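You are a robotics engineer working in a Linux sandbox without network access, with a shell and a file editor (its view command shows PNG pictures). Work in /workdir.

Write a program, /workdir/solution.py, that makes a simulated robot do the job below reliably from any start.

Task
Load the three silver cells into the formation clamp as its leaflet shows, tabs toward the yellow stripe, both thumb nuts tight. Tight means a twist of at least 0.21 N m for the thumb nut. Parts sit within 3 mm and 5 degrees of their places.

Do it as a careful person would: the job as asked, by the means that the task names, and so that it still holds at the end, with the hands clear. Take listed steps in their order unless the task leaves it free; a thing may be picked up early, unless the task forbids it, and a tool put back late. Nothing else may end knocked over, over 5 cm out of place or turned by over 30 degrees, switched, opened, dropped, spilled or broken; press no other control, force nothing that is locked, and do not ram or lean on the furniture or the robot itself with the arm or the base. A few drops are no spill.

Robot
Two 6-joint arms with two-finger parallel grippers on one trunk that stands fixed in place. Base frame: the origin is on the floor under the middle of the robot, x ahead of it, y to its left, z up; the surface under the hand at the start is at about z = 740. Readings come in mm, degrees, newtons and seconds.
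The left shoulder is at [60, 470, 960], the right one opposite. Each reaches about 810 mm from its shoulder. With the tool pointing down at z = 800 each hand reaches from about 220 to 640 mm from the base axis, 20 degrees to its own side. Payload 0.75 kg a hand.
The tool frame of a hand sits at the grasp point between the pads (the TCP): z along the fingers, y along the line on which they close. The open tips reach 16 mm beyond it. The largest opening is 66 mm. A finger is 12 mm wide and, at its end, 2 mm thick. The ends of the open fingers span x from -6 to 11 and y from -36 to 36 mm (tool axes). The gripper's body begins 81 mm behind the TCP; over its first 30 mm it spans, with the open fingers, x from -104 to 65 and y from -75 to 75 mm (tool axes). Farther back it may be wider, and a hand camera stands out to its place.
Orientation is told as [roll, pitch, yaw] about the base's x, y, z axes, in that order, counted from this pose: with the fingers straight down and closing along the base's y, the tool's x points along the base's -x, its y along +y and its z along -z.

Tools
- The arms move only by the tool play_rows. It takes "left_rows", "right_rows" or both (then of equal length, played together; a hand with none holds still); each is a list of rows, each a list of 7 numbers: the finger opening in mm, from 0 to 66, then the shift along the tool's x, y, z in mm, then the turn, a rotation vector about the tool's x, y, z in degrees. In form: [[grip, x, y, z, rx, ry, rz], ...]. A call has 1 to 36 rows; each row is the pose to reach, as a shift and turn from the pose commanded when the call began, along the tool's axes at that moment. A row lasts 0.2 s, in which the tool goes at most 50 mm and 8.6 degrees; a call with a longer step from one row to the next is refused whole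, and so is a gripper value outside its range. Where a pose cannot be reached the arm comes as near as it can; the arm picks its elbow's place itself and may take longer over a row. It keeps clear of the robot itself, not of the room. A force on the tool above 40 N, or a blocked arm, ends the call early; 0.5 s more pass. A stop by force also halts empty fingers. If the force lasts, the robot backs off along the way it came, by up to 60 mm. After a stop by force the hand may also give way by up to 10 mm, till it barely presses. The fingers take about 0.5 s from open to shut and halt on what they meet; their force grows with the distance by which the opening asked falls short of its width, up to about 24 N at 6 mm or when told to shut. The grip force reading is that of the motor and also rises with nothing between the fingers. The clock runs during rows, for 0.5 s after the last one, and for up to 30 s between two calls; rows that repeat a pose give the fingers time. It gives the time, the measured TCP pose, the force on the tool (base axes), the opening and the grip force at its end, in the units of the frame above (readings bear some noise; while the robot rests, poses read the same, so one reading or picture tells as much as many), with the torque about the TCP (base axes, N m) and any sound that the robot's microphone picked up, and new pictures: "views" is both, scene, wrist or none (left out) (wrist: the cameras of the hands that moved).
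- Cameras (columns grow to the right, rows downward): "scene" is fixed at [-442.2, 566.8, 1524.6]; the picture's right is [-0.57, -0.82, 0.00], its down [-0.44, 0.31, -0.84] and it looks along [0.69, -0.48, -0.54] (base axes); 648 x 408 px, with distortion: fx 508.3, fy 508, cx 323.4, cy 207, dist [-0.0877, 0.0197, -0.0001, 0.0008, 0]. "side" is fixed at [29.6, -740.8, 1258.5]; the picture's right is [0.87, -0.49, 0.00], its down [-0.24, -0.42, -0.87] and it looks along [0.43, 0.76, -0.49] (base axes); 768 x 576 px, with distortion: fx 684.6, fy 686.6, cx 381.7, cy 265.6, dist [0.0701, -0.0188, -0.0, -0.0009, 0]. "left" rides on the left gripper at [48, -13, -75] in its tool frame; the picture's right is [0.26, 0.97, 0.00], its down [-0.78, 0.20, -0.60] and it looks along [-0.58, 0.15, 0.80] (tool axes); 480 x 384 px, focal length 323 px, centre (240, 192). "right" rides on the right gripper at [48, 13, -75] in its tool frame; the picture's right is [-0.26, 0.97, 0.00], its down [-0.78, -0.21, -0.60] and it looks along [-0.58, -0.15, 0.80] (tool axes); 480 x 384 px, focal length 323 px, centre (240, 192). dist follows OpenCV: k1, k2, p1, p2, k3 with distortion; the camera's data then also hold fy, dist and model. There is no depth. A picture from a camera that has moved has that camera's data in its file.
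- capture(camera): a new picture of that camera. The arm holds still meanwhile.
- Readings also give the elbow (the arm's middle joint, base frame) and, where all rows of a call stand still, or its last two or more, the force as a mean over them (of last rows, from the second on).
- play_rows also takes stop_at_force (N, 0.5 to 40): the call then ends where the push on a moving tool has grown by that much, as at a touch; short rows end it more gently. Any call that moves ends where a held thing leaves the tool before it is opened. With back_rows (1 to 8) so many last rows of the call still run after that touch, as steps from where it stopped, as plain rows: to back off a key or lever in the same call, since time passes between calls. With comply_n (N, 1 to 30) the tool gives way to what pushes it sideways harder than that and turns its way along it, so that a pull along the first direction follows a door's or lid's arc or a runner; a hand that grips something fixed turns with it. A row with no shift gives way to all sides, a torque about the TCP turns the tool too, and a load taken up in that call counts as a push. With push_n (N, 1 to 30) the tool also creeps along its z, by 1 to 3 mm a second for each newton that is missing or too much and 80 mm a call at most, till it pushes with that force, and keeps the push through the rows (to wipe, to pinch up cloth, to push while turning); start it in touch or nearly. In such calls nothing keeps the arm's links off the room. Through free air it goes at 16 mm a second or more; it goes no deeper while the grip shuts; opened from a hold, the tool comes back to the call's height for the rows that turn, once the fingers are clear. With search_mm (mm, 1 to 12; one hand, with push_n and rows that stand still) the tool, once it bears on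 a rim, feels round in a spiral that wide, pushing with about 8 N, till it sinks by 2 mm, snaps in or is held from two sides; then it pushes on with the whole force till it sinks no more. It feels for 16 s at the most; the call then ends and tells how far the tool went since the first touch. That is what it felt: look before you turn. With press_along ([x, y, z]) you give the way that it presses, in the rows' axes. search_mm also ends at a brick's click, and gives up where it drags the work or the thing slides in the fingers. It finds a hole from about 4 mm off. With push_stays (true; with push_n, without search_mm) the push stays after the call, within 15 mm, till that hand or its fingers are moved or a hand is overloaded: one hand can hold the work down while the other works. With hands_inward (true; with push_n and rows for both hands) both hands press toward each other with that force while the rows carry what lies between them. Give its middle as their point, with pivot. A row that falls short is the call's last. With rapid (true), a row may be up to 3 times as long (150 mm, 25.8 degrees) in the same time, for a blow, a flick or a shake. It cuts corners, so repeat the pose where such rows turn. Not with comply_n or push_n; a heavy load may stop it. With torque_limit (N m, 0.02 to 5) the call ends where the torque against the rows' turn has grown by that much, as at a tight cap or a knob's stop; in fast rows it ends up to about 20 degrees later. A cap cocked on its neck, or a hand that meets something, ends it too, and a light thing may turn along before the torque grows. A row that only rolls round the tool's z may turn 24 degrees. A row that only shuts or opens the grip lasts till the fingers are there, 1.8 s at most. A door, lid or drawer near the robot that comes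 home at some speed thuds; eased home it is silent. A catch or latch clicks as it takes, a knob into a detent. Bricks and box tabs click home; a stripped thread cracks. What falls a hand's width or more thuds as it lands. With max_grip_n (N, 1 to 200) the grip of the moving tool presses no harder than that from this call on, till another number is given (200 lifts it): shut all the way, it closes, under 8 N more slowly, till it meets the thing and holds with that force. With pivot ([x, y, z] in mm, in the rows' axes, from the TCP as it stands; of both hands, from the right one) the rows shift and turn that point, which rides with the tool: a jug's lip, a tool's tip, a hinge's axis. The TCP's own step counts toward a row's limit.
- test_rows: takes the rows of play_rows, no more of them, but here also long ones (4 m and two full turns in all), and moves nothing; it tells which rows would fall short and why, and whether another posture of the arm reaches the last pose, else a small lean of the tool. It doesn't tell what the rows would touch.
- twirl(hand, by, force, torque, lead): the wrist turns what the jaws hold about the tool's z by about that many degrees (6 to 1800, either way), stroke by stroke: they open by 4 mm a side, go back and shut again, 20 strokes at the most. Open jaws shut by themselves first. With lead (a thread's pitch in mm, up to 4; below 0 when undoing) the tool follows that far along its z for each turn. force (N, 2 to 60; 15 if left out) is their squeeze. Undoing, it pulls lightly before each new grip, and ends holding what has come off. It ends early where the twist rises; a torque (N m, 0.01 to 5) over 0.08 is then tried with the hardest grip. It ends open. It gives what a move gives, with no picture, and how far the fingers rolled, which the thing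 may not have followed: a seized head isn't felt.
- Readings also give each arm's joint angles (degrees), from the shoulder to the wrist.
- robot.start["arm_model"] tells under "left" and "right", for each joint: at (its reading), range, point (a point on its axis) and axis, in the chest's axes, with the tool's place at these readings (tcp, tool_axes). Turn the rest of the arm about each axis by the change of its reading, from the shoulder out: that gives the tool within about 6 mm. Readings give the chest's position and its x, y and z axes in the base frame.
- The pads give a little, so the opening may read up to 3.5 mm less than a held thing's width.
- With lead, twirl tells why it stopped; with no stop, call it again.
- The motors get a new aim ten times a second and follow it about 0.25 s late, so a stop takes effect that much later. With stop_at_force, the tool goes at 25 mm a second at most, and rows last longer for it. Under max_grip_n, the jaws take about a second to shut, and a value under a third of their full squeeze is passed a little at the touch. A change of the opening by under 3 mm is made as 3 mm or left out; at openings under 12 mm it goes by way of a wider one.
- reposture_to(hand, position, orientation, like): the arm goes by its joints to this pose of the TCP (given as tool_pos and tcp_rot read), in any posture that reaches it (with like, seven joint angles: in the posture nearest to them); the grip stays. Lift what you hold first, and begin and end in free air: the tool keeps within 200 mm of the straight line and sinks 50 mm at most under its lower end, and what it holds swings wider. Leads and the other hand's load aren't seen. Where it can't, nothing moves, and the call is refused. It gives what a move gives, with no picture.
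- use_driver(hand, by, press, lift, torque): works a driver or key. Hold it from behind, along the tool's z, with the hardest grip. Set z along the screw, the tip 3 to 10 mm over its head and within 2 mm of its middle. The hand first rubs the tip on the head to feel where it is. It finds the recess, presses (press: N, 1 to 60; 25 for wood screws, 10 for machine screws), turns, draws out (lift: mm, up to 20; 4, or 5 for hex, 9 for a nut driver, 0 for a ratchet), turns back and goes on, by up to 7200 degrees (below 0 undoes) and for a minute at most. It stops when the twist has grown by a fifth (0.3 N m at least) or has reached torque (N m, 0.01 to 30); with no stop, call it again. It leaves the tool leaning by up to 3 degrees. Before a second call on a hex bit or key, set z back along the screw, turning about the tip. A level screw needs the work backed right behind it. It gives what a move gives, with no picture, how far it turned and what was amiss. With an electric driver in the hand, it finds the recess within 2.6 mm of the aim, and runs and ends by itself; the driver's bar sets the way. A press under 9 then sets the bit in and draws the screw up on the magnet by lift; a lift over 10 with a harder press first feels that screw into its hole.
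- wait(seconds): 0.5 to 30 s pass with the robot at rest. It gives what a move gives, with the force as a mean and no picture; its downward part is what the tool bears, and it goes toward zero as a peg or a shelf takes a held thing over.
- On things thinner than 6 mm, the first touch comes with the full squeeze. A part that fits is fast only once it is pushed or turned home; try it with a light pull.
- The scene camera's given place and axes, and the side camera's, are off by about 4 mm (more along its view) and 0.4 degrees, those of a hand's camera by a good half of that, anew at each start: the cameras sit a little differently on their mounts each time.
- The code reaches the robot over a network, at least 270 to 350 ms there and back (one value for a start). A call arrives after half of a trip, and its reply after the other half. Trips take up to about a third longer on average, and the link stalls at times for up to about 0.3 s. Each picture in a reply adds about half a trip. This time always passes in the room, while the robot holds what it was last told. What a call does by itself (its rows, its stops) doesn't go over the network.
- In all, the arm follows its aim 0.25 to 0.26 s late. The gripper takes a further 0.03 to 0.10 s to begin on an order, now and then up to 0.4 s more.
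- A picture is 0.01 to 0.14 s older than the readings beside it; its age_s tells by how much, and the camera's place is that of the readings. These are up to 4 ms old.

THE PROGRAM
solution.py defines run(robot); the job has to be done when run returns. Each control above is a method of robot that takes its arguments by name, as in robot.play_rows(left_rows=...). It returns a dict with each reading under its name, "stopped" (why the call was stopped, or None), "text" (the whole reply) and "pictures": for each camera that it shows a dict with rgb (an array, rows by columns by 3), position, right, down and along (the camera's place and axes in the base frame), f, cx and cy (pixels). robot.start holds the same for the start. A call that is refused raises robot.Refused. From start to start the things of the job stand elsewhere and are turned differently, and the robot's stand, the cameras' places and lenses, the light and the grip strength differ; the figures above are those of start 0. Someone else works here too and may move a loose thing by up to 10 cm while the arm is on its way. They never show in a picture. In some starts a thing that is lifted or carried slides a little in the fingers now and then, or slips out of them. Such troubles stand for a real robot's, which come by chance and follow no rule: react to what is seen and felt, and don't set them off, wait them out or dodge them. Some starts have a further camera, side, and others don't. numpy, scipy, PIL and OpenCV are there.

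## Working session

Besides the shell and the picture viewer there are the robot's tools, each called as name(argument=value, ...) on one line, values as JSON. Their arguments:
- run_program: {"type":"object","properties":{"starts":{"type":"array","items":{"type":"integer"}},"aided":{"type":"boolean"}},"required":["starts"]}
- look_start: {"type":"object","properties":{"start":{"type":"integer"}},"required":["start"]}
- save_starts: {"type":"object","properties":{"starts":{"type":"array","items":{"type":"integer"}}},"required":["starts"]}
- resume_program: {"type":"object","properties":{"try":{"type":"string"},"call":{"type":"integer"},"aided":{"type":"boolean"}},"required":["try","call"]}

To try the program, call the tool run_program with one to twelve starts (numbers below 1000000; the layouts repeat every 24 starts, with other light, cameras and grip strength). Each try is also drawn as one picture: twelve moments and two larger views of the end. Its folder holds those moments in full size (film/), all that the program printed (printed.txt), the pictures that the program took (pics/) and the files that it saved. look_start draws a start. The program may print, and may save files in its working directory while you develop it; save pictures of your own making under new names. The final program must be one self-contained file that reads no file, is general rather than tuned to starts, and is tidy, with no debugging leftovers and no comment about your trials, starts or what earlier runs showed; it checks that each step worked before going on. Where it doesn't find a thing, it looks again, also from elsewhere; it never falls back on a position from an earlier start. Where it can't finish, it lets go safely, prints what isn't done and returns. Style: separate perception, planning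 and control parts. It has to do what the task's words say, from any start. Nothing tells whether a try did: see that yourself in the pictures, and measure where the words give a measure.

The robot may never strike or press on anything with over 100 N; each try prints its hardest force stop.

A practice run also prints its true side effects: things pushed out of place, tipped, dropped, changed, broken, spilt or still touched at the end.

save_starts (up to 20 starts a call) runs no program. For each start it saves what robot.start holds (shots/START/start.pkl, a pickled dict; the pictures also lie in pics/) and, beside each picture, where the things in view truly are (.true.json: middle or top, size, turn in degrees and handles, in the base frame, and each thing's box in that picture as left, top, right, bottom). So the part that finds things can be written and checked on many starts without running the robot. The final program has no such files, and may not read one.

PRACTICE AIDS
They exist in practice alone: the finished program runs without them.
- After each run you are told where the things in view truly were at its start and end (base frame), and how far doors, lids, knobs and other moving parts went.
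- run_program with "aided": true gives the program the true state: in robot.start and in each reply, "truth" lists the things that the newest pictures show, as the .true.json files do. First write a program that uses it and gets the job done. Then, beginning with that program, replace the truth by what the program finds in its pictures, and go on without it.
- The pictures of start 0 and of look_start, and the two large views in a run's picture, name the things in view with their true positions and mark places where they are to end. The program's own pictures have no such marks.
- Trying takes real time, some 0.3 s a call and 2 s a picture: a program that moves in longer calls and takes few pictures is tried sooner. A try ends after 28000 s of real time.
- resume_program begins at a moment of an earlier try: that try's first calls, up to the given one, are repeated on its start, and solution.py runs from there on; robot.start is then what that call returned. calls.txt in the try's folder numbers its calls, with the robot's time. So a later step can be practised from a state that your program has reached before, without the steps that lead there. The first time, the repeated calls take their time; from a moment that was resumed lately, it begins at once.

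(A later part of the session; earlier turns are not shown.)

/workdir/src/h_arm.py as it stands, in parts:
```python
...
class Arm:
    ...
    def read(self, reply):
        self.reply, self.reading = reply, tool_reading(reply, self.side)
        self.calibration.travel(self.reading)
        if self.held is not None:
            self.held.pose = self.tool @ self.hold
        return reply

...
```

```bash
cd /workdir && cat src/g_planner.py dev/devlog.py dev/edit.py dev/exp17.py
```

```text
# ======================================================================
# Planning: paths and viewpoints
# ======================================================================

LEAST_SLACK = 7.0
LEAST_ROOM = (8, 2.5, 8, 8, 8, 12)


def hand_skin(opening):
    """Points on the hand, in tool axes."""
    out = [BODY_SKIN]
    for side in (-1, 1):
        corners = finger_corners(opening, side)
        for upper, lower in zip(corners, corners[1:]):
            for share in np.linspace(0, 1, 1 + int((lower[0, 2] - upper[0, 2]) / 5), endpoint=False):
                ring = (lower + share * (upper - lower))[[0, 1, 3, 2]]
                out += [ring, (ring + np.roll(ring, 1, 0)) / 2]
    return np.vstack(out)


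BODY_SKIN = surface_points([Prism(rectangle(x0, x1, y0, y1), z0, z1)
                            for (x0, y0, z0), (x1, y1, z1) in HAND_BOXES], 11.0)


def hand_pose(position, yaw, lean=0.0):
    """The tool pointing down, its camera on the -x side at yaw 0, leaning about its closing axis."""
    return pose(position, turn(UP, yaw) @ turn(Y_AXIS, lean) @ FINGERS_DOWN)


def within_reach(arm, tool):
    """The pose, drawn toward the arm's shoulder as far as it must be."""
    toward = unit((apply(arm.calibration.base(), arm.kinematics.shoulder) - tool[:3, 3]) * (1, 1, 0))
    choices = pose(np.arange(0, 400, 2)[:, None] * toward) @ tool
    return choices[np.argmax(arm.kinematics.slack(arm.calibration.joints_for(choices)) > LEAST_SLACK - 2)]


def sweep(arm, start, goal):
    """Poses from one to another: the wrist goes straight, and the hand turns the way its joints allow."""
    spin = Rotation.from_matrix(goal[:3, :3] @ start[:3, :3].T).as_quat()
    yaw = (np.degrees(2 * np.arctan2(spin[2], spin[3])) + 180) % 360 - 180
    tilt = rotation_vector(turn(UP, -yaw) @ goal[:3, :3] @ start[:3, :3].T)
    shares = np.linspace(0, 1, 25)
    wrists = np.linspace(arm.kinematics.wrist(start), arm.kinematics.wrist(goal), len(shares))
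    ways = []
    for way in (yaw, yaw - np.copysign(360, yaw)):
        axes = turn(UP, way * shares) @ rotation(tilt * shares[:, None]) @ start[:3, :3]
        ways.append(pose(wrists + arm.kinematics.hand_length * axes[:, :, 2], axes))
    return min(ways, key=lambda way: np.abs(np.diff(arm.calibration.joints_for(way), axis=0)).sum())


def path(arm, goal, relief):
    """Joint angles that take the hand, and what it holds, up, over everything, and down to a pose."""
    start, skin = arm.tool, hand_skin(arm.grip if arm.held is None else arm.opening)
    if arm.held is not None:
        skin = np.vstack([skin, apply(arm.hold, SKINS[arm.held.kind][::5])])
    across = sweep(arm, start, goal)
    points = [apply(tool, skin) for tool in across]
    needed = [tool[2, 3] + (relief.under(spots, 14) + 16 - spots[:, 2]).max()
              for tool, spots in zip(across, points)]
    across[:, 2, 3] = np.maximum(across[:, 2, 3], max(needed))
    tools = [*np.linspace(start, across[0], 6)[1:], *across[1:-1], *np.linspace(across[-1], goal, 6)]
    joints = arm.calibration.joints_for(np.array([within_reach(arm, tool) for tool in tools]))
    return np.clip(joints, *(arm.kinematics.limits + (1, -1)).T)


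def strain(arm, tools, rise, care=1.0):
    """How awkward poses are for an arm that also has to rise from them; infinite where it can't."""
    cost, (low, high) = 0, arm.kinematics.limits.T
    for height in (0, rise):
        joints = arm.calibration.joints_for(raised(tools, height))
        slack, room = arm.kinematics.slack(joints), np.minimum(joints - low, high - joints)
        possible = (slack > LEAST_SLACK) & (room > LEAST_ROOM).all(-1) & (joints[..., 4] > 15)
        cost = np.maximum(cost, np.where(possible, (np.maximum(40 - slack, 0) / 16) ** 2, np.inf))
    lean = np.degrees(np.arccos(np.clip(-tools[..., 2, 2], -1, 1)))
    gaze = np.degrees(np.arccos(np.clip(-tools[..., 2, :3] @ arm.calibration.mount[:3, 2], -1, 1)))
    return np.where(lean < 56, care * (cost + (lean / 22) ** 2 + (np.maximum(gaze - 38, 0) / 14) ** 2), np.inf)


def crowding(tools, opening, relief):
    """How close the hand comes to things in each of some poses; infinite where it meets one."""
    skin, costs = hand_skin(opening), [np.zeros(0)]
    margin = np.clip(0.2 * (PINCH[2] - skin[:, 2]) - 4, -4, 5)
    for first in range(0, len(tools), 500):
        some = tools[first:first + 500]
        points = skin @ some[:, :3, :3].transpose(0, 2, 1) + some[:, None, :3, 3]
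        meets, grazes = ((points[..., 2] - margin < relief.under(points, radius)) for radius in (2, 6))
        costs.append(np.where(meets.any(1), np.inf, grazes.any(1) + 3.0 * grazes[:, margin > 4].any(1)))
    return np.concatenate(costs)


def viewpoints(arms, point, relief, distance=170):
    """(arm, pose) pairs that show a point, the easiest first and each from another side."""
    found = []
    for arm in arms:
        for yaw in range(0, 360, 45):
            tools = np.array([hand_pose(point, yaw, lean) for lean in range(-10, 41, 10)])
            tools = tools @ pose(-apply(arm.calibration.mount, (0, -0.15 * distance, distance)))
            costs = strain(arm, tools, 30) + crowding(raised(tools, -20), FULL_OPENING, relief)
            found.append((costs.min(), arm, tools[costs.argmin()]))
    return [(arm, tool) for cost, arm, tool in sorted(found, key=lambda row: row[0]) if cost < np.inf]


def stroke_for(arms, point):
    """The arm, its first pose and the arc for the easiest clockwise strokes about a point."""
    options = []
    for arm, lean in product(arms, range(-28, 29, 2)):
        tools = np.array([hand_pose(point, yaw, lean) @ pose(-PINCH) for yaw in range(0, -360, -15)])
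        costs = strain(arm, tools, 20)
        for arc in (45, 60, 90, 120, 150):
            worst = np.max([np.roll(costs, -n) for n in range(arc // 15 + 1)], 0)
            options.append((worst.min() + 200 / arc + abs(lean) * arc / 900, arm, tools[worst.argmin()], arc))
    cost, *stroke = min(options, key=lambda option: option[0])
    return stroke if cost < np.inf else None


# ======================================================================
# Planning: grasps, and relays where one grasp won't do
# ======================================================================

FINGER_GAP = 7.0
RELAY_COST = 5.0
FAILURE_COST = 3.0
FIRST_STROKE = 60


@dataclass(frozen=True, eq=False)
class Grasp:
    """An arm with a grip, and the tool's pose in the part's frame."""
    arm: object
    grip: Grip
    tool: np.ndarray

    def resembles(self, other):
        return self.arm is other.arm and self.grip == other.grip and gap(self.tool, other.tool)[1] < 7


@dataclass
class Move:
    """One hand takes a part to its place or to a relay.

    The hand comes down in the pose approach, in the frame that the part has as source.
    """
    cost: float
    part: Thing
    grasp: Grasp
    source: np.ndarray
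    approach: np.ndarray
    opening: float
    destination: np.ndarray
    final: bool


def grasps(arms, kind):
    spec = KINDS[kind]
    leans = range(-104, 105, 8) if kind == "spring" else range(-44, 45, 4)
    return [Grasp(arm, grip, raised(hand_pose(grip.point, grip.yaw + side, lean) @ pose(spec.depth * UP - PINCH),
                                    0 if spec.round else 3 * abs(np.sin(np.radians(lean)))))
            for arm in arms for grip in spec.grips for side in ((0,) if spec.round else (0, 180))
            for lean in leans]


def skews(kind):
    """(yaw, roll, pitch) by which the hand may be off a grasp, since the part gives way.

    Closing the fingers undoes yaw and roll; a round part undoes pitch when it is set down.
    """
    if KINDS[kind].round:
        return [(yaw, 0, pitch) for yaw in (0, -15, 15, -30, 30) for pitch in (0, -12, 12, -24, 24)
                if kind == "spring" and abs(pitch) < 20 or kind == "nut" and not yaw]
    return [(yaw, roll, 0) for yaw in (0, -8, 8, -16, 16, -24, 24) for roll in (0, -4, 4)]


def skewing(tools, yaw, roll, pitch):
    """The motions that turn hands about their finger tips by a skew."""
    closing, tips = tools[:, :3, 1], tools[:, :3, :3] @ PINCH + tools[:, :3, 3]
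    axes = turn(UP, yaw) @ turn(np.cross(UP, closing), roll) @ turn(closing, pitch)
    return pose(tips, axes) @ pose(-tips)


def symmetries(kind):
    """The turns that leave a part looking the same."""
    yaws = np.arange(0, 360, 15 if KINDS[kind].round else 180 if kind == "bar" else 360)
    return pose(axes=turn(UP, yaws))


def pinched(hold, grasp):
    """A part's pose in the tool's frame once the pads have centred it and squared it up."""
    across, point = grasp.tool[:3, 1], apply(hold, grasp.grip.point)
    axes = swing(hold[:3, :3] @ across, Y_AXIS) @ hold[:3, :3]
    return pose(point * (1, 0, 1) - axes @ grasp.grip.point, axes)


def footprint(kind):
    outline = SHAPES[kind][0].outline
    return np.vstack([np.insert(along_outline(outline * size, 8)[0], 2, 0, 1) for size in (1, 0.5)])


def free_spots(kind, relief):
    """Poses in which a part can lie on the kit board, clear of everything else."""
    spacing, yaws = (35, [0]) if KINDS[kind].round else (14, range(0, 360, 15))
    places = np.mgrid[-165:140:spacing, -295:301:spacing, 0:1].reshape(3, -1).T
    spots = []
    for yaw in yaws:
        points = places[:, None] + footprint(kind) @ turn(UP, yaw).T
        free = relief.under(points, 10).max(1) < 0.5
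        borne = (BOARD.depth_at(points) > 3).mean(1) > (0.99 if KINDS[kind].round else 0.8)
        spots.append(pose(places[free & borne], turn(UP, yaw)))
    spots = np.concatenate(spots)
    return spots[np.random.default_rng(0).permutation(len(spots))[:900]]


class Router:
    """Finds the cheapest series of grasps that takes a part to its place.

    Costs are tabled by station (its place, then the free spots) and by grasp, each for the
    best of the part's symmetries.
    """

    def __init__(self, arms, scene, part, goal, failed=()):
        self.part, self.kind, self.goal = part, part.kind, goal
        self.here, self.elsewhere = scene.relief(), scene.relief(part)
        self.arms, self.grasps = arms, grasps(arms, part.kind)
        self.tools = np.array([grasp.tool for grasp in self.grasps])
        self.sides = np.array([arms.index(grasp.arm) for grasp in self.grasps])
        self.grip_costs = np.array([grasp.grip.cost + FAILURE_COST * sum(map(grasp.resembles, failed))
                                    for grasp in self.grasps])
        self.openings = np.array([grasp.grip.width + 2 * FINGER_GAP for grasp in self.grasps])
        self.turns = symmetries(part.kind)

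    def rate(self, tools, relief=None, rise=45, care=1.0, wider=0.0):
        """Costs of hand poses, whose last index is the grasp's; with a relief, of crowding too."""
        costs = np.full(tools.shape[:-2], np.inf)
        for side, arm in enumerate(self.arms):
            chosen = (self.sides == side) & (tools[..., 2, 2] < -0.5)
            costs[chosen] = strain(arm, tools[chosen], rise, care)
        for opening in set(self.openings) if relief else ():
            chosen = (self.openings == opening) & (costs < 40)
            costs[chosen] += crowding(tools[chosen], min(opening + wider, FULL_OPENING), relief)
        return np.where(costs < 40, costs, np.inf)

    def hands(self, frame):
        return (frame @ self.turns)[:, None] @ self.tools

    def picks(self, skew):
        """For each grasp with a skew: its cost, the part's pose as taken, the hand's, its opening."""
        yaw, roll, pitch = skew
        sources = self.part.pose @ self.turns
        if self.kind == "spring":
            sources = np.concatenate([sources, sources @ pose(KINDS["spring"].height * UP, turn(X_AXIS, 180))])
        tools, wider = sources[:, None] @ self.tools, 0.3 * abs(yaw)
        motions = skewing(tools.reshape(-1, 4, 4), *skew).reshape(tools.shape)
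        costs = self.rate(motions @ tools, self.here, wider=wider)
        best, each = costs.argmin(0), np.arange(len(self.grasps))
        costs, motions = costs[best, each], motions[best, each]
        if yaw:
            swung = np.array([apply(motion @ self.part.pose, thinned(SKINS[self.kind], 300)) for motion in motions])
            costs[(self.elsewhere.under(swung, 2) > swung[..., 2] + 5).any(1)] = np.inf
        costs += self.grip_costs + (abs(yaw) / 4 + abs(roll) + abs(pitch) / 8)
        return costs, sources[best], motions @ tools[best, each], self.openings + wider

    def onward(self, spots, finish):
        """For each grasp, the cost of going on by way of relays, and the spots on that way."""
        cost, ways = np.full(len(finish), np.inf), [[]] * len(finish)
        for _ in range(3):
            leaving = spots + np.minimum(finish, cost) + self.grip_costs
            via = spots + leaving.min(1, keepdims=True) + RELAY_COST
            ways = [[spot] + ([] if finish[grasp] <= cost[grasp] else ways[grasp])
                    for spot, grasp in ((spot, leaving[spot].argmin()) for spot in via.argmin(0))]
            cost = via.min(0)
        return cost, ways

    def move(self, cost, pick, index, destination, final):
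        _, sources, tools, openings = pick
        return Move(cost, self.part, self.grasps[index], sources[index], inverse(sources[index]) @ tools[index],
                    min(openings[index], FULL_OPENING), destination, final)

    def spot_for(self, grasp):
        """The free spot at which a grasp can best set the part down, or None."""
        index = np.flatnonzero((self.sides == self.arms.index(grasp.arm))
                               & (self.tools == grasp.tool).all((1, 2)))[0]
        places = free_spots(self.kind, self.elsewhere)[:300]
        costs = np.array([self.rate(self.hands(place))[:, index] for place in places])
        for spot in costs.min(1).argsort()[:20]:
            costs = self.rate(self.hands(places[spot]), self.elsewhere)[:, index]
            if costs.min() < np.inf:
                return places[spot] @ self.turns[costs.argmin()]
        return None

    def first_move(self):
        """The first move of the best way, or None where there is no way."""
        ends = self.rate(self.hands(self.goal), self.elsewhere, POST_TOP + 15 - self.goal[2, 3], care=2)
        if self.kind == "nut":
            ends = np.max([np.roll(ends, n, 0) for n in range(FIRST_STROKE // 15 + 1)], 0)
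        finish = np.where([grasp.grip.final for grasp in self.grasps], ends.min(0), np.inf)
        options, best = [], None
        for skew in skews(self.kind):
            options.append(self.picks(skew))
            totals = options[-1][0] + finish
            if not skew[2] and totals.min() < (best.cost if best else np.inf):
                index = totals.argmin()
                best = self.move(totals[index], options[-1], index,
                                 self.goal @ self.turns[ends[:, index].argmin()], True)
            if best and best.cost < RELAY_COST + 1:
                return best
        places = free_spots(self.kind, self.elsewhere)
        spots = np.array([self.rate(self.hands(place)).min(0) for place in places])
        starts, checked = np.array([option[0] for option in options]), {}
        while len(places):
            cost, ways = self.onward(spots, finish)
            option, index = np.unravel_index((starts + cost).argmin(), starts.shape)
            total = starts[option, index] + cost[index]
            if total >= (best.cost if best else np.inf):
                break
            if all(spot in checked for spot in ways[index]):
                spot = ways[index][0]
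                return self.move(total, options[option], index, places[spot] @ self.turns[checked[spot][index]], False)
            for spot in ways[index]:
                costs = self.rate(self.hands(places[spot]), self.elsewhere)
                spots[spot], checked[spot] = costs.min(0), costs.argmin(0)
        return best


import pickle as _pickle, time as _time, traceback as _tb
_OUT=open('log.txt','w',buffering=1)
def dlog(*a):
    print('[%d/%d]'%(len(ROBOT.log)-1,ROBOT.npic),*a,file=_OUT)
def fp(T):
    return '(%.1f %.1f %.1f y%.1f t%.1f)'%(*T[:3,3],yaw_of(T),tilt_of(T))
def overlay(view,things,k=2):
    im=cv2.resize(np.ascontiguousarray(view.rgb[:,:,::-1].astype(np.uint8)),None,fx=k,fy=k,interpolation=cv2.INTER_CUBIC)
    eye=view.camera[:3,3]
    for t in things:
        for s in t.solids:
            l,_,_=s.visible_edges(apply(inverse(t.pose),eye)); X=apply(t.pose,l)
            if not len(X): continue
            ok=~hidden(X,eye,things,t)&view.shows(view.project(X))&(apply(inverse(view.camera),X)[:,2]>20)
            for p in view.project(X[ok]): cv2.circle(im,(int((p[0]+.5)*k),int((p[1]+.5)*k)),1,(0,0,255),-1)
        e=t.expected; m=match_edges(view,t,things,2.5); t.expected=e
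        if len(m):
            r,b,_=edge_equations(view,t,m); ok=np.abs(r)<1.25*np.hypot(1,MODEL_ERROR*np.linalg.norm(b[:,:3],axis=1))
            for p in view.project(apply(t.pose,m[ok,:3])): cv2.circle(im,(int((p[0]+.5)*k),int((p[1]+.5)*k)),1,(0,255,0),-1)
    return im
class _Logged:
    def __init__(s,r): s._r=r; s.start=r.start; s.Refused=r.Refused; s.log=[('start',{},s._pack(r.start))]; s.npic=0
    def _pack(s,d):
        d=dict(d); d['pictures']={c:{**p,'rgb':None} for c,p in d.get('pictures',{}).items() if c in('left','right')}; return d
    def __getattr__(s,n):
        def call(**kw):
            try: res=getattr(s._r,n)(**kw)
            except s.Refused as e: s.log.append((n,kw,{'refused':str(e)})); raise
            s.log.append((n,kw,s._pack(res))); s.npic+=n=='capture'
            if res.get('stopped'): dlog('STOPPED',n,res['stopped'])
            ex=[l for l in res.get('text','').split('\n') if not l.startswith(('time_s','left_','right_','chest','left joints','right joints')) and n!='capture']
            if ex: dlog('TEXT',n,' | '.join(ex)[:600])
            return res
        return call
if 'Worker' in globals():
    _observe=Scene.observe
    def _obs(self,arm,picture,*a,**k):
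        pred=arm.calibration.true_tool(arm.reading); v=_observe(self,arm,picture,*a,**k); d=difference(arm.tool,pred)
        dlog('look',arm.side[0],'(%.0f %.0f %.0f)'%tuple(apply(arm.tool,PINCH)),'corr %.1f %.1f %.1f'%tuple(d[:3]),' '.join('%s %d/%d'%(t.kind[:3],t.matched,t.expected) for t in self.things if t.expected>15),'|',' '.join(t.kind[:3]+fp(t.pose) for t in self.things[1:] if (t is arm.held or t.placed or t is self.base) and t.matched>25))
        if SAVE: cv2.imwrite('ov_%03d.jpg'%ROBOT.npic,overlay(self.view(arm,picture,v.camera),self.things),[cv2.IMWRITE_JPEG_QUALITY,85])
        return v
    Scene.observe=_obs
    _discover=Scene.discover
    def _disc(self,*a,**k):
        old=list(self.parts); t=_time.process_time(); r=_discover(self,*a,**k)
        dlog('discover %.1fs'%(_time.process_time()-t),' '.join('%s%s %d/%d'%(p.kind,fp(p.pose),p.matched,p.expected) for p in self.parts if p not in old)); return r
    Scene.discover=_disc
    def _wrap(cls,name,fmt):
        f=getattr(cls,name)
        def g(self,*a,**k):
            n=len(ROBOT.log); r=f(self,*a,**k); dlog(name,fmt(self,r,*a,**k),'(%d calls)'%(len(ROBOT.log)-n)); return r
        setattr(cls,name,g)
    def _err(arm,frame,target):
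        d=-difference(target,arm.tool@frame); return '%s %s'%(d[:3].round(1).tolist(),np.degrees(d[3:]).round(1).tolist())
    _wrap(Arm,'align',lambda s,r,fr,t,*a,**k:'%s %s'%(r,_err(s,fr,t)))
    _wrap(Arm,'sink',lambda s,r,fr,t,*a,**k:'%s z=%.1f F=%s'%(_err(s,fr,t),(s.tool@fr)[2,3],s.reply[s.side+'_wrist_force']))
    _wrap(Arm,'feel',lambda s,r,fr,t,*a,**k:'%s z=%.1f F=%s'%(_err(s,fr,t),(s.tool@fr)[2,3],s.reply[s.side+'_wrist_force']))
    _wrap(Arm,'glide',lambda s,r,g,*a,**k:_err(s,TIPS,g@TIPS))
    _wrap(Worker,'recover',lambda s,r,*a:'!!! recovered')
    _wrap(Arm,'screw',lambda s,r,c,*a,**k:'%s -> %.0f %s tips %s M=%s open %.1f'%(a,*r,((s.tool@TIPS)[:3,3]-c).round(1).tolist(),s.reply[s.side+'_wrist_torque'],s.opening))
    _sf=stroke_for
    def stroke_for(*a):
        r=_sf(*a); dlog('stroke_for',r and (r[0].side,fp(r[1]),r[2])); return r
    _wd=Worker.wind
    def _wind(self,*a): ckpt(self,'wind'); return _wd(self,*a)
    Worker.wind=_wind
    _wrap(Arm,'set_grip',lambda s,r,*a,**k:'%s -> %.1f f=%.1f'%(a,s.opening,s.reply[s.side+'_grip_force']))
    _wrap(Worker,'plan',lambda s,m,*a,**k:'=== %s %s grip%s lean %.0f skew %.0f cost %.1f final %s %s -> %s'%(m.part.kind,m.grasp.arm.side,m.grasp.grip.point,angle_between(m.grasp.tool[:3,2],-UP),gap(m.approach,m.grasp.tool)[1],m.cost,m.final,fp(m.source),fp(m.destination)))
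    _fh=Scene.follow_held
    def _held(self,arm,view):
        h=arm.hold; _fh(self,arm,view); d=difference(arm.hold,h); dlog('  held %d/%d change'%(arm.held.matched,arm.held.expected),d[:3].round(1).tolist(),np.degrees(d[3:]).round(1).tolist(),'open %.1f'%arm.opening)
    Scene.follow_held=_held
    _trim=Arm.trim
    def _tr(self,frame,step,*a,**k):
        b=self.tool@frame; r=_trim(self,frame,step,*a,**k); d=difference(self.tool@frame,b)
        print('[%d] trim'%(len(ROBOT.log)-1),step[:3].round(1).tolist(),np.degrees(step[3:]).round(1).tolist(),'got',d[:3].round(1).tolist(),np.degrees(d[3:]).round(1).tolist(),'at',fp(self.tool@frame),'lead',(self.command-self.joints).round(2).tolist(),self.reply[self.side+'_wrist_force'],file=_FINE); return r
    Arm.trim=_tr
    _FINE=open('fine.txt','w',buffering=1)
    def ckpt(w,tag=''):
        import io
        class P(_pickle.Pickler):
            def persistent_id(s,o):
                if o is ROBOT: return 'robot'
                if isinstance(o,type) and globals().get(o.__name__) is o and o.__module__==Worker.__module__: return o.__name__
        g=w.scene.ground; w.scene.ground=g.astype(np.float16); b=io.BytesIO(); P(b).dump(w); w.scene.ground=g
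        import zlib; n=len(ROBOT.log)-1+OFFSET; open('ck_%04d.bin'%n,'wb').write(zlib.compress(b.getvalue())); dlog('CKPT',n,tag)
    def restore(path):
        import io,zlib
        global OFFSET
        class U(_pickle.Unpickler):
            def persistent_load(s,p): return ROBOT if p=='robot' else globals()[p]
        w=U(io.BytesIO(zlib.decompress(open(path,'rb').read()))).load(); w.scene.ground=w.scene.ground.astype(np.float32); OFFSET=int(path[-8:-4]); globals()['W']=w; return w
    _ds=Worker.do_step
    def _step(self,*a): ckpt(self,a); return _ds(self,*a)
    Worker.do_step=_step
OFFSET=0
def _init(self,*a): Exception.__init__(self,*a); dlog('!!! SETBACK',*a)
Setback.__init__=_init
SAVE=True
_run=run
def run(robot):
    r=_Logged(robot); globals()['ROBOT']=r
    try: _run(r)
    except Exception: dlog(_tb.format_exc()); raise
    finally:
        if type(robot).__name__!='Replay': _pickle.dump(r.log,open('calls.pkl','wb'))
        print('cpu %.0f'%_time.process_time())
def sub(f,a,b):
    f=f if '/' in f else '/workdir/src/'+f
    s=open(f).read(); assert s.count(a)==1,(f,s.count(a),a); open(f,'w').write(s.replace(a,b))
def between(f,a,b,new):
    """replace from the start of a up to (not including) b (None: end of file)"""
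    f=f if '/' in f else '/workdir/src/'+f
    s=open(f).read(); assert s.count(a)==1,(f,s.count(a),a); i=s.index(a); j=len(s) if b is None else s.index(b,i+1); open(f,'w').write(s[:i]+new+s[j:])
def tr():
    return [(x['centre'],x['yaw'],x.get('tilt')) for x in [r for r in ROBOT.log if r[0]=='capture'][-1][2].get('truth',[]) if 'thumb' in str(x) and x['centre'][2]>800 or 'base' in x.get('name','')]
_fp=Worker.find_on_post
def fop(self,arm,nut):
    _fp(self,arm,nut); dlog('ST post %.1f'%counted_height(nut),fp(nut.pose),tr())
Worker.find_on_post=fop
def run(robot):
    w=restore('/workdir/runs/027_start12/ck_0510.bin')
    first=[p for p in w.scene.parts if p.kind=='nut' and p.placed][0]; first.wound=60+16*90
    second=w.do_step(*STEPS[-1]); w.wind(second); w.wind(first); w.clear_hands()
```

```bash
cd /workdir && ls runs/ | tail -8; ls runs/029*/ | head -20; grep -E "screw|ST post|STOPPED|SETBACK|stroke_for" runs/029*/log.txt | cut -c1-230 | head -150
```

```text
022_start12
023_start12
024_start12
025_start12
026_start12
027_start12
028_start12
029_start12
calls.pkl
calls.txt
ck_0510.bin
ck_0533.bin
ck_0662.bin
film
film.png
fine.txt
log.txt
ov_001.jpg
ov_002.jpg
ov_003.jpg
ov_004.jpg
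ov_005.jpg
ov_006.jpg
ov_007.jpg
ov_008.jpg
ov_009.jpg
ov_010.jpg
ov_011.jpg
[18/6] screw (60, 0.25, 15) -> 60 False tips [-0.1, -0.4, 3.8] M=[0.01, -0.12, 0.16] open 28.5 (1 calls)
[23/7] ST post 98.8 (-0.5 -68.6 99.3 y0.0 t0.0) [([433.0, -7.0, 849.0], 165.0, 0), ([436.0, -147.0, 854.0], 77.0, 0), ([420.0, -78.0, 800.0], -89.0, 0)]
[23/7] stroke_for ('right', '(-3.8 -69.5 121.4 y0.0 t180.0)', 150)
[27/9] ST post 98.8 (-0.5 -68.3 97.7 y0.0 t0.1) [([433.0, -7.0, 849.0], 165.0, 0), ([436.0, -147.0, 854.0], 77.0, 0), ([420.0, -78.0, 800.0], -89.0, 0)]
[31/9] screw (150, 0.13, 30) -> 150 False tips [0.6, 0.5, 4.8] M=[0.14, -0.19, 0.14] open 29.0 (1 calls)
[34/10] ST post 98.3 (-0.5 -68.4 97.3 y0.0 t0.1) [([433.0, -7.0, 849.0], 165.0, 0), ([436.0, -147.0, 853.0], -73.0, 0), ([420.0, -78.0, 800.0], -89.0, 0)]
[36/10] screw (150, 0.13, 30) -> 150 False tips [-0.0, -0.2, 6.1] M=[0.07, -0.18, 0.15] open 29.0 (1 calls)
[39/11] ST post 97.7 (-0.5 -68.3 96.9 y0.0 t0.1) [([433.0, -7.0, 849.0], 165.0, 0), ([436.0, -147.0, 853.0], 138.0, 0), ([420.0, -78.0, 800.0], -89.0, 0)]
[42/11] screw (150, 0.13, 30) -> 150 False tips [-0.0, -0.4, 6.1] M=[0.06, -0.18, 0.13] open 29.0 (1 calls)
[45/12] ST post 97.2 (-0.5 -68.4 96.4 y0.0 t0.1) [([433.0, -7.0, 849.0], 165.0, 0), ([435.0, -147.0, 852.0], -12.0, 0), ([420.0, -78.0, 800.0], -89.0, 0)]
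[47/12] screw (150, 0.13, 30) -> 150 False tips [0.2, 0.0, 6.4] M=[0.04, -0.22, 0.19] open 29.0 (1 calls)
[50/13] ST post 96.7 (-0.7 -68.4 95.8 y0.0 t0.1) [([433.0, -8.0, 849.0], 165.0, 0), ([435.0, -148.0, 852.0], -160.0, 0), ([420.0, -78.0, 800.0], -89.0, 0)]
[56/13] screw (150, 0.13, 30) -> 150 False tips [1.5, 1.0, 5.3] M=[0.15, -0.2, 0.1] open 29.0 (1 calls)
[59/14] ST post 96.2 (-0.8 -68.4 95.1 y0.0 t0.1) [([433.0, -8.0, 849.0], 164.0, 0), ([435.0, -148.0, 851.0], 51.0, 0), ([420.0, -78.0, 800.0], -89.0, 0)]
[62/14] screw (150, 0.13, 30) -> 150 False tips [0.8, 0.4, 4.6] M=[-0.21, 0.09, 0.22] open 29.0 (1 calls)
[65/15] ST post 95.7 (-1.0 -68.4 94.6 y0.0 t0.1) [([433.0, -8.0, 849.0], 164.0, 0), ([435.0, -148.0, 851.0], -98.0, 0), ([420.0, -78.0, 800.0], -89.0, 0)]
[67/15] screw (150, 0.13, 30) -> 150 False tips [1.3, 0.6, 4.8] M=[0.11, -0.19, 0.11] open 28.8 (1 calls)
[70/16] ST post 95.1 (-0.9 -68.4 94.0 y0.0 t0.1) [([433.0, -8.0, 849.0], 164.0, 0), ([435.0, -148.0, 850.0], 113.0, 0), ([420.0, -78.0, 800.0], -89.0, 0)]
[75/16] screw (150, 0.13, 30) -> 150 False tips [0.4, -0.1, 6.1] M=[0.1, -0.07, 0.13] open 28.5 (1 calls)
[78/17] ST post 94.6 (-1.1 -68.5 93.6 y0.0 t0.1) [([433.0, -8.0, 849.0], 164.0, 0), ([435.0, -148.0, 850.0], -33.0, 0), ([420.0, -78.0, 800.0], -89.0, 0)]
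[81/17] screw (150, 0.13, 30) -> 150 False tips [0.2, -0.4, 6.0] M=[0.1, -0.23, 0.12] open 28.5 (1 calls)
[84/18] ST post 94.1 (-1.1 -68.5 93.0 y0.0 t0.1) [([433.0, -8.0, 849.0], 164.0, 0), ([435.0, -148.0, 849.0], 178.0, 0), ([420.0, -78.0, 800.0], -89.0, 0)]
[86/18] screw (150, 0.13, 30) -> 150 False tips [-0.2, -0.5, 6.2] M=[0.03, 0.0, 0.11] open 28.5 (1 calls)
[89/19] ST post 93.6 (-1.1 -68.5 92.6 y0.0 t0.1) [([433.0, -8.0, 849.0], 164.0, 0), ([435.0, -148.0, 849.0], 29.0, 0), ([420.0, -78.0, 800.0], -89.0, 0)]
[92/19] screw (150, 0.13, 30) -> 150 False tips [0.9, 0.4, 5.8] M=[0.06, -0.13, 0.15] open 28.5 (1 calls)
[95/20] ST post 93.1 (-1.2 -68.5 92.0 y0.0 t0.1) [([433.0, -8.0, 849.0], 164.0, 0), ([435.0, -148.0, 848.0], -121.0, 0), ([420.0, -78.0, 800.0], -89.0, 0)]
[97/20] screw (150, 0.13, 30) -> 150 False tips [-0.1, -0.7, 6.3] M=[0.15, -0.14, 0.16] open 28.5 (1 calls)
[100/21] ST post 92.5 (-1.3 -68.5 91.5 y0.0 t0.1) [([433.0, -8.0, 849.0], 164.0, 0), ([435.0, -148.0, 848.0], 89.0, 0), ([420.0, -78.0, 800.0], -89.0, 0)]
[105/21] screw (150, 0.13, 30) -> 150 False tips [0.3, -0.8, 5.5] M=[0.17, -0.23, 0.17] open 28.5 (1 calls)
[108/22] ST post 92.0 (-1.4 -68.5 91.1 y0.0 t0.1) [([433.0, -8.0, 849.0], 164.0, 0), ([435.0, -148.0, 847.0], -61.0, 0), ([420.0, -78.0, 800.0], -89.0, 0)]
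[112/22] screw (150, 0.13, 30) -> 150 False tips [1.0, -0.1, 5.6] M=[0.13, -0.19, 0.15] open 28.5 (1 calls)
[115/23] ST post 91.5 (-1.5 -68.5 90.4 y0.0 t0.1) [([433.0, -8.0, 849.0], 164.0, 0), ([435.0, -148.0, 847.0], 150.0, 0), ([420.0, -78.0, 800.0], -89.0, 0)]
[118/23] screw (150, 0.13, 30) -> 150 False tips [0.3, -0.5, 5.7] M=[0.01, 0.15, 0.21] open 28.5 (1 calls)
[121/24] ST post 91.0 (-1.6 -68.6 90.0 y0.0 t0.1) [([433.0, -8.0, 849.0], 164.0, 0), ([434.0, -148.0, 846.0], 0.0, 0), ([420.0, -78.0, 800.0], -89.0, 0)]
[125/24] screw (150, 0.13, 30) -> 150 False tips [0.4, -0.1, 6.2] M=[0.1, -0.04, 0.18] open 28.5 (1 calls)
[128/25] ST post 90.5 (-1.7 -68.6 89.6 y0.0 t0.1) [([433.0, -8.0, 849.0], 164.0, 0), ([434.0, -148.0, 846.0], -150.0, 0), ([420.0, -79.0, 800.0], -89.0, 0)]
[130/25] STOPPED play_rows stopped in row 5 (right hand): the torque grew by the amount asked; the commanded pose is now the measured one
[130/25] !!! SETBACK the right arm was stopped: stopped in row 5 (right hand): the torque grew by the amount asked; the commanded pose is now the measured one
[130/25] screw (150, 0.13, 30) -> 21 True tips [-0.0, -0.5, 6.8] M=[-0.22, 0.0, -0.11] open 28.5 (1 calls)
[133/26] ST post 90.4 (-1.8 -68.6 89.4 y0.0 t0.1) [([433.0, -8.0, 849.0], 164.0, 0), ([434.0, -148.0, 846.0], -169.0, 0), ([420.0, -79.0, 800.0], -89.0, 0)]
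[136/26] screw (25, 0.25, 8) -> 24 False tips [1.2, -0.4, 5.3] M=[-0.24, 0.2, 0.45] open 28.5 (1 calls)
[140/27] ST post 90.3 (-1.9 -68.6 89.5 y0.0 t0.1) [([433.0, -8.0, 849.0], 164.0, 0), ([434.0, -148.0, 846.0], -170.0, 0), ([420.0, -79.0, 800.0], -89.0, 0)]
[142/27] STOPPED play_rows stopped in row 5 (right hand): the torque grew by the amount asked; the commanded pose is now the measured one
[142/27] !!! SETBACK the right arm was stopped: stopped in row 5 (right hand): the torque grew by the amount asked; the commanded pose is now the measured one
[142/27] screw (150, 0.13, 30) -> 21 True tips [-0.1, -0.4, 4.9] M=[-0.11, -0.14, -0.14] open 28.5 (1 calls)
[145/28] ST post 90.2 (-1.9 -68.6 89.5 y0.0 t0.1) [([433.0, -8.0, 849.0], 164.0, 0), ([434.0, -148.0, 846.0], -169.0, 0), ([420.0, -79.0, 800.0], -89.0, 0)]
[149/28] STOPPED play_rows stopped in row 16 (right hand): the torque grew by the amount asked; the commanded pose is now the measured one
[149/28] !!! SETBACK the right arm was stopped: stopped in row 16 (right hand): the torque grew by the amount asked; the commanded pose is now the measured one
[149/28] screw (25, 0.25, 8) -> 21 True tips [-1.2, -0.2, 5.2] M=[-0.1, -0.19, -0.15] open 28.2 (1 calls)
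[152/28] stroke_for ('right', '(-1.5 73.3 115.4 y90.0 t168.0)', 90)
[156/30] ST post 93.8 (-2.7 71.8 93.3 y0.0 t0.1) [([433.0, -8.0, 849.0], 164.0, 0), ([434.0, -148.0, 846.0], -170.0, 0), ([420.0, -79.0, 800.0], -89.0, 0)]
[160/30] screw (90, 0.13, 30) -> 90 False tips [0.0, -0.8, 5.5] M=[0.08, 0.09, 0.18] open 28.5 (1 calls)
[164/31] ST post 93.5 (-2.6 71.6 93.0 y0.0 t0.1) [([433.0, -8.0, 849.0], 75.0, 0), ([434.0, -148.0, 846.0], -170.0, 0), ([420.0, -79.0, 800.0], -89.0, 0)]
[168/31] screw (90, 0.13, 30) -> 90 False tips [0.7, -0.3, 5.3] M=[0.13, 0.06, 0.18] open 28.5 (1 calls)
[172/32] ST post 93.2 (-2.6 71.4 92.6 y0.0 t0.1) [([433.0, -8.0, 848.0], -15.0, 0), ([434.0, -148.0, 846.0], -170.0, 0), ([420.0, -78.0, 800.0], -89.0, 0)]
[175/32] screw (90, 0.13, 30) -> 90 False tips [1.1, -0.1, 4.6] M=[0.21, -0.01, 0.15] open 28.5 (1 calls)
[179/33] ST post 92.9 (-2.5 71.2 92.5 y0.0 t0.1) [([433.0, -8.0, 848.0], -104.0, 0), ([434.0, -148.0, 846.0], -170.0, 0), ([420.0, -78.0, 800.0], -89.0, 0)]
[181/33] screw (90, 0.13, 30) -> 89 False tips [0.0, -0.2, 6.4] M=[0.13, -0.26, 0.23] open 28.5 (1 calls)
[185/34] ST post 92.5 (-2.4 71.2 92.2 y0.0 t0.1) [([433.0, -8.0, 848.0], 167.0, 0), ([434.0, -148.0, 846.0], -170.0, 0), ([420.0, -78.0, 800.0], -89.0, 0)]
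[188/34] screw (90, 0.13, 30) -> 90 False tips [0.0, 0.1, 6.6] M=[0.34, -0.08, 0.2] open 28.5 (1 calls)
[191/35] ST post 92.2 (-2.4 71.1 91.8 y0.0 t0.1) [([433.0, -8.0, 847.0], 77.0, 0), ([434.0, -148.0, 846.0], -170.0, 0), ([420.0, -78.0, 800.0], -89.0, 0)]
[195/35] screw (90, 0.13, 30) -> 90 False tips [0.6, 0.2, 5.2] M=[0.28, -0.04, 0.15] open 28.5 (1 calls)
[199/36] ST post 91.9 (-2.5 71.0 91.9 y0.0 t0.1) [([433.0, -8.0, 847.0], -13.0, 0), ([434.0, -148.0, 846.0], -170.0, 0), ([420.0, -78.0, 800.0], -89.0, 0)]
[203/36] screw (90, 0.13, 30) -> 90 False tips [-0.1, 0.4, 3.5] M=[0.08, -0.28, 0.26] open 28.5 (1 calls)
[206/37] ST post 91.6 (-2.5 71.2 91.4 y0.0 t0.1) [([433.0, -8.0, 847.0], -103.0, 0), ([434.0, -148.0, 846.0], -170.0, 0), ([420.0, -78.0, 800.0], -90.0, 0)]
[209/37] STOPPED play_rows stopped in row 4 (right hand): the torque grew by the amount asked; the commanded pose is now the measured one
[209/37] !!! SETBACK the right arm was stopped: stopped in row 4 (right hand): the torque grew by the amount asked; the commanded pose is now the measured one
[209/37] screw (90, 0.13, 30) -> 13 True tips [0.1, 0.8, 6.5] M=[-0.08, -0.05, -0.21] open 28.5 (1 calls)
[212/38] ST post 91.6 (-2.5 71.1 91.4 y0.0 t0.1) [([433.0, -8.0, 847.0], -116.0, 0), ([434.0, -148.0, 846.0], -170.0, 0), ([420.0, -78.0, 800.0], -90.0, 0)]
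[214/38] screw (25, 0.25, 8) -> 24 False tips [0.3, 1.2, 4.1] M=[-0.05, 0.08, 0.35] open 28.5 (1 calls)
[218/39] ST post 91.5 (-2.5 71.1 91.2 y0.0 t0.1) [([433.0, -8.0, 847.0], -128.0, 0), ([434.0, -148.0, 846.0], -170.0, 0), ([420.0, -78.0, 800.0], -90.0, 0)]
[221/39] STOPPED play_rows stopped in row 8 (right hand): the torque grew by the amount asked; the commanded pose is now the measured one
[221/39] !!! SETBACK the right arm was stopped: stopped in row 8 (right hand): the torque grew by the amount asked; the commanded pose is now the measured one
[221/39] screw (90, 0.13, 30) -> 27 True tips [1.3, 3.5, 5.6] M=[-0.08, -0.14, -0.18] open 28.5 (1 calls)
[224/40] ST post 91.4 (-2.5 71.1 91.3 y0.0 t0.1) [([433.0, -8.0, 847.0], -128.0, 0), ([434.0, -148.0, 846.0], -170.0, 0), ([420.0, -78.0, 800.0], -90.0, 0)]
[227/40] screw (25, 0.25, 8) -> 24 False tips [0.9, 2.3, 4.8] M=[-0.01, -0.24, 0.44] open 28.5 (1 calls)
[231/41] ST post 91.3 (-2.5 71.0 91.2 y-0.0 t0.1) [([433.0, -8.0, 847.0], -128.0, 0), ([434.0, -148.0, 846.0], -170.0, 0), ([420.0, -78.0, 800.0], -90.0, 0)]
[234/41] STOPPED play_rows stopped in row 3 (right hand): the torque grew by the amount asked; the commanded pose is now the measured one
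[234/41] !!! SETBACK the right arm was stopped: stopped in row 3 (right hand): the torque grew by the amount asked; the commanded pose is now the measured one
[234/41] screw (90, 0.13, 30) -> 3 True tips [-0.5, 2.0, 5.3] M=[0.13, -0.09, -0.23] open 29.0 (1 calls)
[237/42] ST post 91.3 (-2.4 71.0 91.2 y0.0 t0.1) [([433.0, -8.0, 847.0], -126.0, 0), ([434.0, -148.0, 846.0], -169.0, 0), ([420.0, -78.0, 800.0], -90.0, 0)]
[240/42] screw (25, 0.25, 8) -> 24 False tips [1.2, 3.3, 5.9] M=[0.05, 0.07, 0.39] open 28.2 (1 calls)
[244/43] ST post 91.2 (-2.5 70.9 91.2 y0.0 t0.1) [([433.0, -8.0, 847.0], -128.0, 0), ([434.0, -148.0, 846.0], -169.0, 0), ([420.0, -78.0, 800.0], -90.0, 0)]
[248/43] STOPPED play_rows stopped in row 6 (right hand): the torque grew by the amount asked; the commanded pose is now the measured one
[248/43] !!! SETBACK the right arm was stopped: stopped in row 6 (right hand): the torque grew by the amount asked; the commanded pose is now the measured one
[248/43] screw (90, 0.13, 30) -> 26 True tips [1.2, 3.5, 6.1] M=[0.18, -0.22, -0.18] open 28.5 (1 calls)
[251/44] ST post 91.1 (-2.4 70.9 91.2 y0.0 t0.1) [([433.0, -8.0, 847.0], -128.0, 0), ([434.0, -148.0, 846.0], -169.0, 0), ([420.0, -78.0, 800.0], -90.0, 0)]
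[255/44] screw (25, 0.25, 8) -> 24 False tips [0.7, 2.2, 5.8] M=[-0.19, -0.11, 0.45] open 28.5 (1 calls)
[259/45] ST post 91.0 (-2.3 70.9 91.1 y0.0 t0.1) [([433.0, -8.0, 847.0], -128.0, 0), ([434.0, -148.0, 846.0], -169.0, 0), ([420.0, -78.0, 800.0], -90.0, 0)]
[261/45] STOPPED play_rows stopped in row 3 (right hand): the torque grew by the amount asked; the commanded pose is now the measured one
[261/45] !!! SETBACK the right arm was stopped: stopped in row 3 (right hand): the torque grew by the amount asked; the commanded pose is now the measured one
[261/45] screw (90, 0.13, 30) -> 3 True tips [-0.7, 1.0, 6.4] M=[0.09, -0.24, -0.23] open 29.0 (1 calls)
[264/46] ST post 91.0 (-2.3 70.8 91.3 y0.0 t0.1) [([433.0, -8.0, 847.0], -127.0, 0), ([434.0, -148.0, 846.0], -169.0, 0), ([420.0, -78.0, 800.0], -90.0, 0)]
[268/46] screw (25, 0.25, 8) -> 24 False tips [-0.5, -0.3, 5.2] M=[0.02, 0.09, 0.49] open 28.5 (1 calls)
[272/47] ST post 90.9 (-2.3 71.0 91.1 y0.0 t0.1) [([433.0, -8.0, 847.0], -128.0, 0), ([434.0, -148.0, 846.0], -169.0, 0), ([420.0, -78.0, 800.0], -90.0, 0)]
[275/47] STOPPED play_rows stopped in row 3 (right hand): the torque grew by the amount asked; the commanded pose is now the measured one
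[275/47] !!! SETBACK the right arm was stopped: stopped in row 3 (right hand): the torque grew by the amount asked; the commanded pose is now the measured one
[275/47] screw (90, 0.13, 30) -> 2 True tips [-0.4, -0.3, 5.8] M=[0.08, -0.25, -0.23] open 29.0 (1 calls)
[278/48] ST post 90.9 (-2.3 71.0 91.1 y0.0 t0.1) [([433.0, -8.0, 847.0], -127.0, 0), ([434.0, -148.0, 846.0], -169.0, 0), ([420.0, -78.0, 800.0], -90.0, 0)]
[285/48] screw (25, 0.25, 8) -> 24 False tips [-0.7, -0.3, 4.8] M=[0.22, -0.14, 0.3] open 28.5 (1 calls)
[289/49] ST post 90.9 (-2.5 71.0 91.0 y0.0 t0.1) [([433.0, -8.0, 847.0], -128.0, 0), ([434.0, -148.0, 846.0], -169.0, 0), ([420.0, -78.0, 800.0], -90.0, 0)]
[293/49] STOPPED play_rows stopped in row 19 (right hand): the torque grew by the amount asked; the commanded pose is now the measured one
[293/49] !!! SETBACK the right arm was stopped: stopped in row 19 (right hand): the torque grew by the amount asked; the commanded pose is now the measured one
[293/49] screw (90, 0.13, 30) -> 89 True tips [-4.2, 0.0, 4.7] M=[0.25, -0.16, 0.08] open 28.5 (1 calls)
[296/50] ST post 90.5 (-2.4 71.1 91.1 y0.0 t0.1) [([433.0, -8.0, 847.0], -128.0, 0), ([434.0, -148.0, 846.0], -169.0, 0), ([420.0, -78.0, 800.0], -90.0, 0)]
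[299/50] screw (25, 0.25, 8) -> 24 False tips [0.7, 2.0, 5.7] M=[0.05, 0.14, 0.24] open 28.5 (1 calls)
[303/51] ST post 90.5 (-2.4 71.1 91.0 y0.0 t0.1) [([433.0, -8.0, 847.0], -128.0, 0), ([434.0, -148.0, 846.0], -169.0, 0), ([420.0, -78.0, 800.0], -90.0, 0)]
[306/51] STOPPED play_rows stopped in row 16 (right hand): the held thing left the tool; the commanded pose is now the measured one
[306/51] !!! SETBACK something slipped out of the right hand
[308/51] stroke_for ('right', '(-2.4 71.7 113.4 y90.0 t170.0)', 90)
[312/53] !!! SETBACK a nut is not on its post
[315/53] stroke_for ('right', '(-2.9 70.9 112.9 y90.0 t170.0)', 90)
[319/55] !!! SETBACK a nut is not on its post
[321/55] stroke_for ('right', '(-2.9 70.9 112.9 y90.0 t170.0)', 90)
[325/57] !!! SETBACK a nut is not on its post
[328/57] !!! SETBACK a nut could not be turned
```

```bash
cd /workdir && for d in runs/0*/; do if [ -f $d/log.txt ]; then echo -n "$d "; grep -E "set_grip \(0, 200\)" $d/log.txt | sed 's/.*f=\([0-9.]*\).*/\1/' | head -5 | tr '\n' ' '; echo; fi; done 2>/dev/null | awk 'NF>1' | tail -22
python3 - <<'E'
import re,glob,numpy as np,pickle
for f in sorted(glob.glob('/workdir/runs/02[179]*/log.txt')):
    a=[(int(m[1]),int(m[2])) for m in re.finditer(r'bas (\d+)/(\d+)',open(f).read())]
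    a=np.array(a); r=a[:,0]/a[:,1]
    for lo in (60,120):
        k=a[:,1]>lo; print(f[-20:],lo,k.sum(),np.percentile(r[k],[0,2,5,25,50]).round(2))
s=pickle.load(open('/workdir/shots/0/start.pkl','rb')); print(s['arm_model']['right']['range'])
E
```

```text
runs/014_start11/ 22.4 
runs/015_start11/ 22.4 22.1 
runs/015_start12/ 24.8 24.8 24.7 25.4 
runs/016_start11/ 21.9 
runs/017_start11/ 22.1 
runs/020_start11/ 21.9 
runs/021_start1/ 22.4 23.0 23.6 22.8 23.2 
runs/021_start11/ 21.6 21.8 22.1 22.1 22.5 
runs/021_start12/ 25.0 25.0 24.3 24.8 24.8 
runs/021_start7/ 33.6 33.3 33.0 33.5 32.6 
runs/022_start12/ 25.6 
runs/024_start12/ 25.3 25.2 
runs/025_start12/ 25.5 25.1 25.0 25.1 
runs/026_start12/ 25.5 
runs/027_start12/ 25.0 24.9 25.0 24.7 24.4 
runs/029_start12/ 24.7 25.0 24.6 25.0 25.5 
s/021_start1/log.txt 60 53 [0.2  0.31 0.47 0.74 0.78]
s/021_start1/log.txt 120 26 [0.55 0.59 0.65 0.74 0.78]
/021_start11/log.txt 60 49 [0.18 0.41 0.59 0.68 0.74]
/021_start11/log.txt 120 26 [0.18 0.38 0.59 0.68 0.72]
/021_start12/log.txt 60 56 [0.36 0.41 0.48 0.56 0.7 ]
/021_start12/log.txt 120 31 [0.47 0.48 0.49 0.55 0.71]
s/021_start7/log.txt 60 23 [0.65 0.66 0.68 0.72 0.74]
s/021_start7/log.txt 120 15 [0.65 0.66 0.67 0.71 0.74]
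/027_start12/log.txt 60 6 [0.32 0.33 0.33 0.34 0.35]Traceback (most recent call last):
  File "<stdin>", line 6, in <module>
    return _quantile_unchecked(
        a, q, axis, out, overwrite_input, method, keepdims, weights)
    return _ureduce(a,
                    func=_quantile_ureduce_func,
    ...<5 lines>...
                    overwrite_input=overwrite_input,
                    method=method)
    r = func(a, **kwargs)
    result = _quantile(arr,
                       quantiles=q,
    ...<2 lines>...
                       out=out,
                       weights=wgt)
    slices_having_nans = np.isnan(arr[-1, ...])
                                  ~~~^^^^^^^^^
IndexError: index -1 is out of bounds for axis 0 with size 0
```

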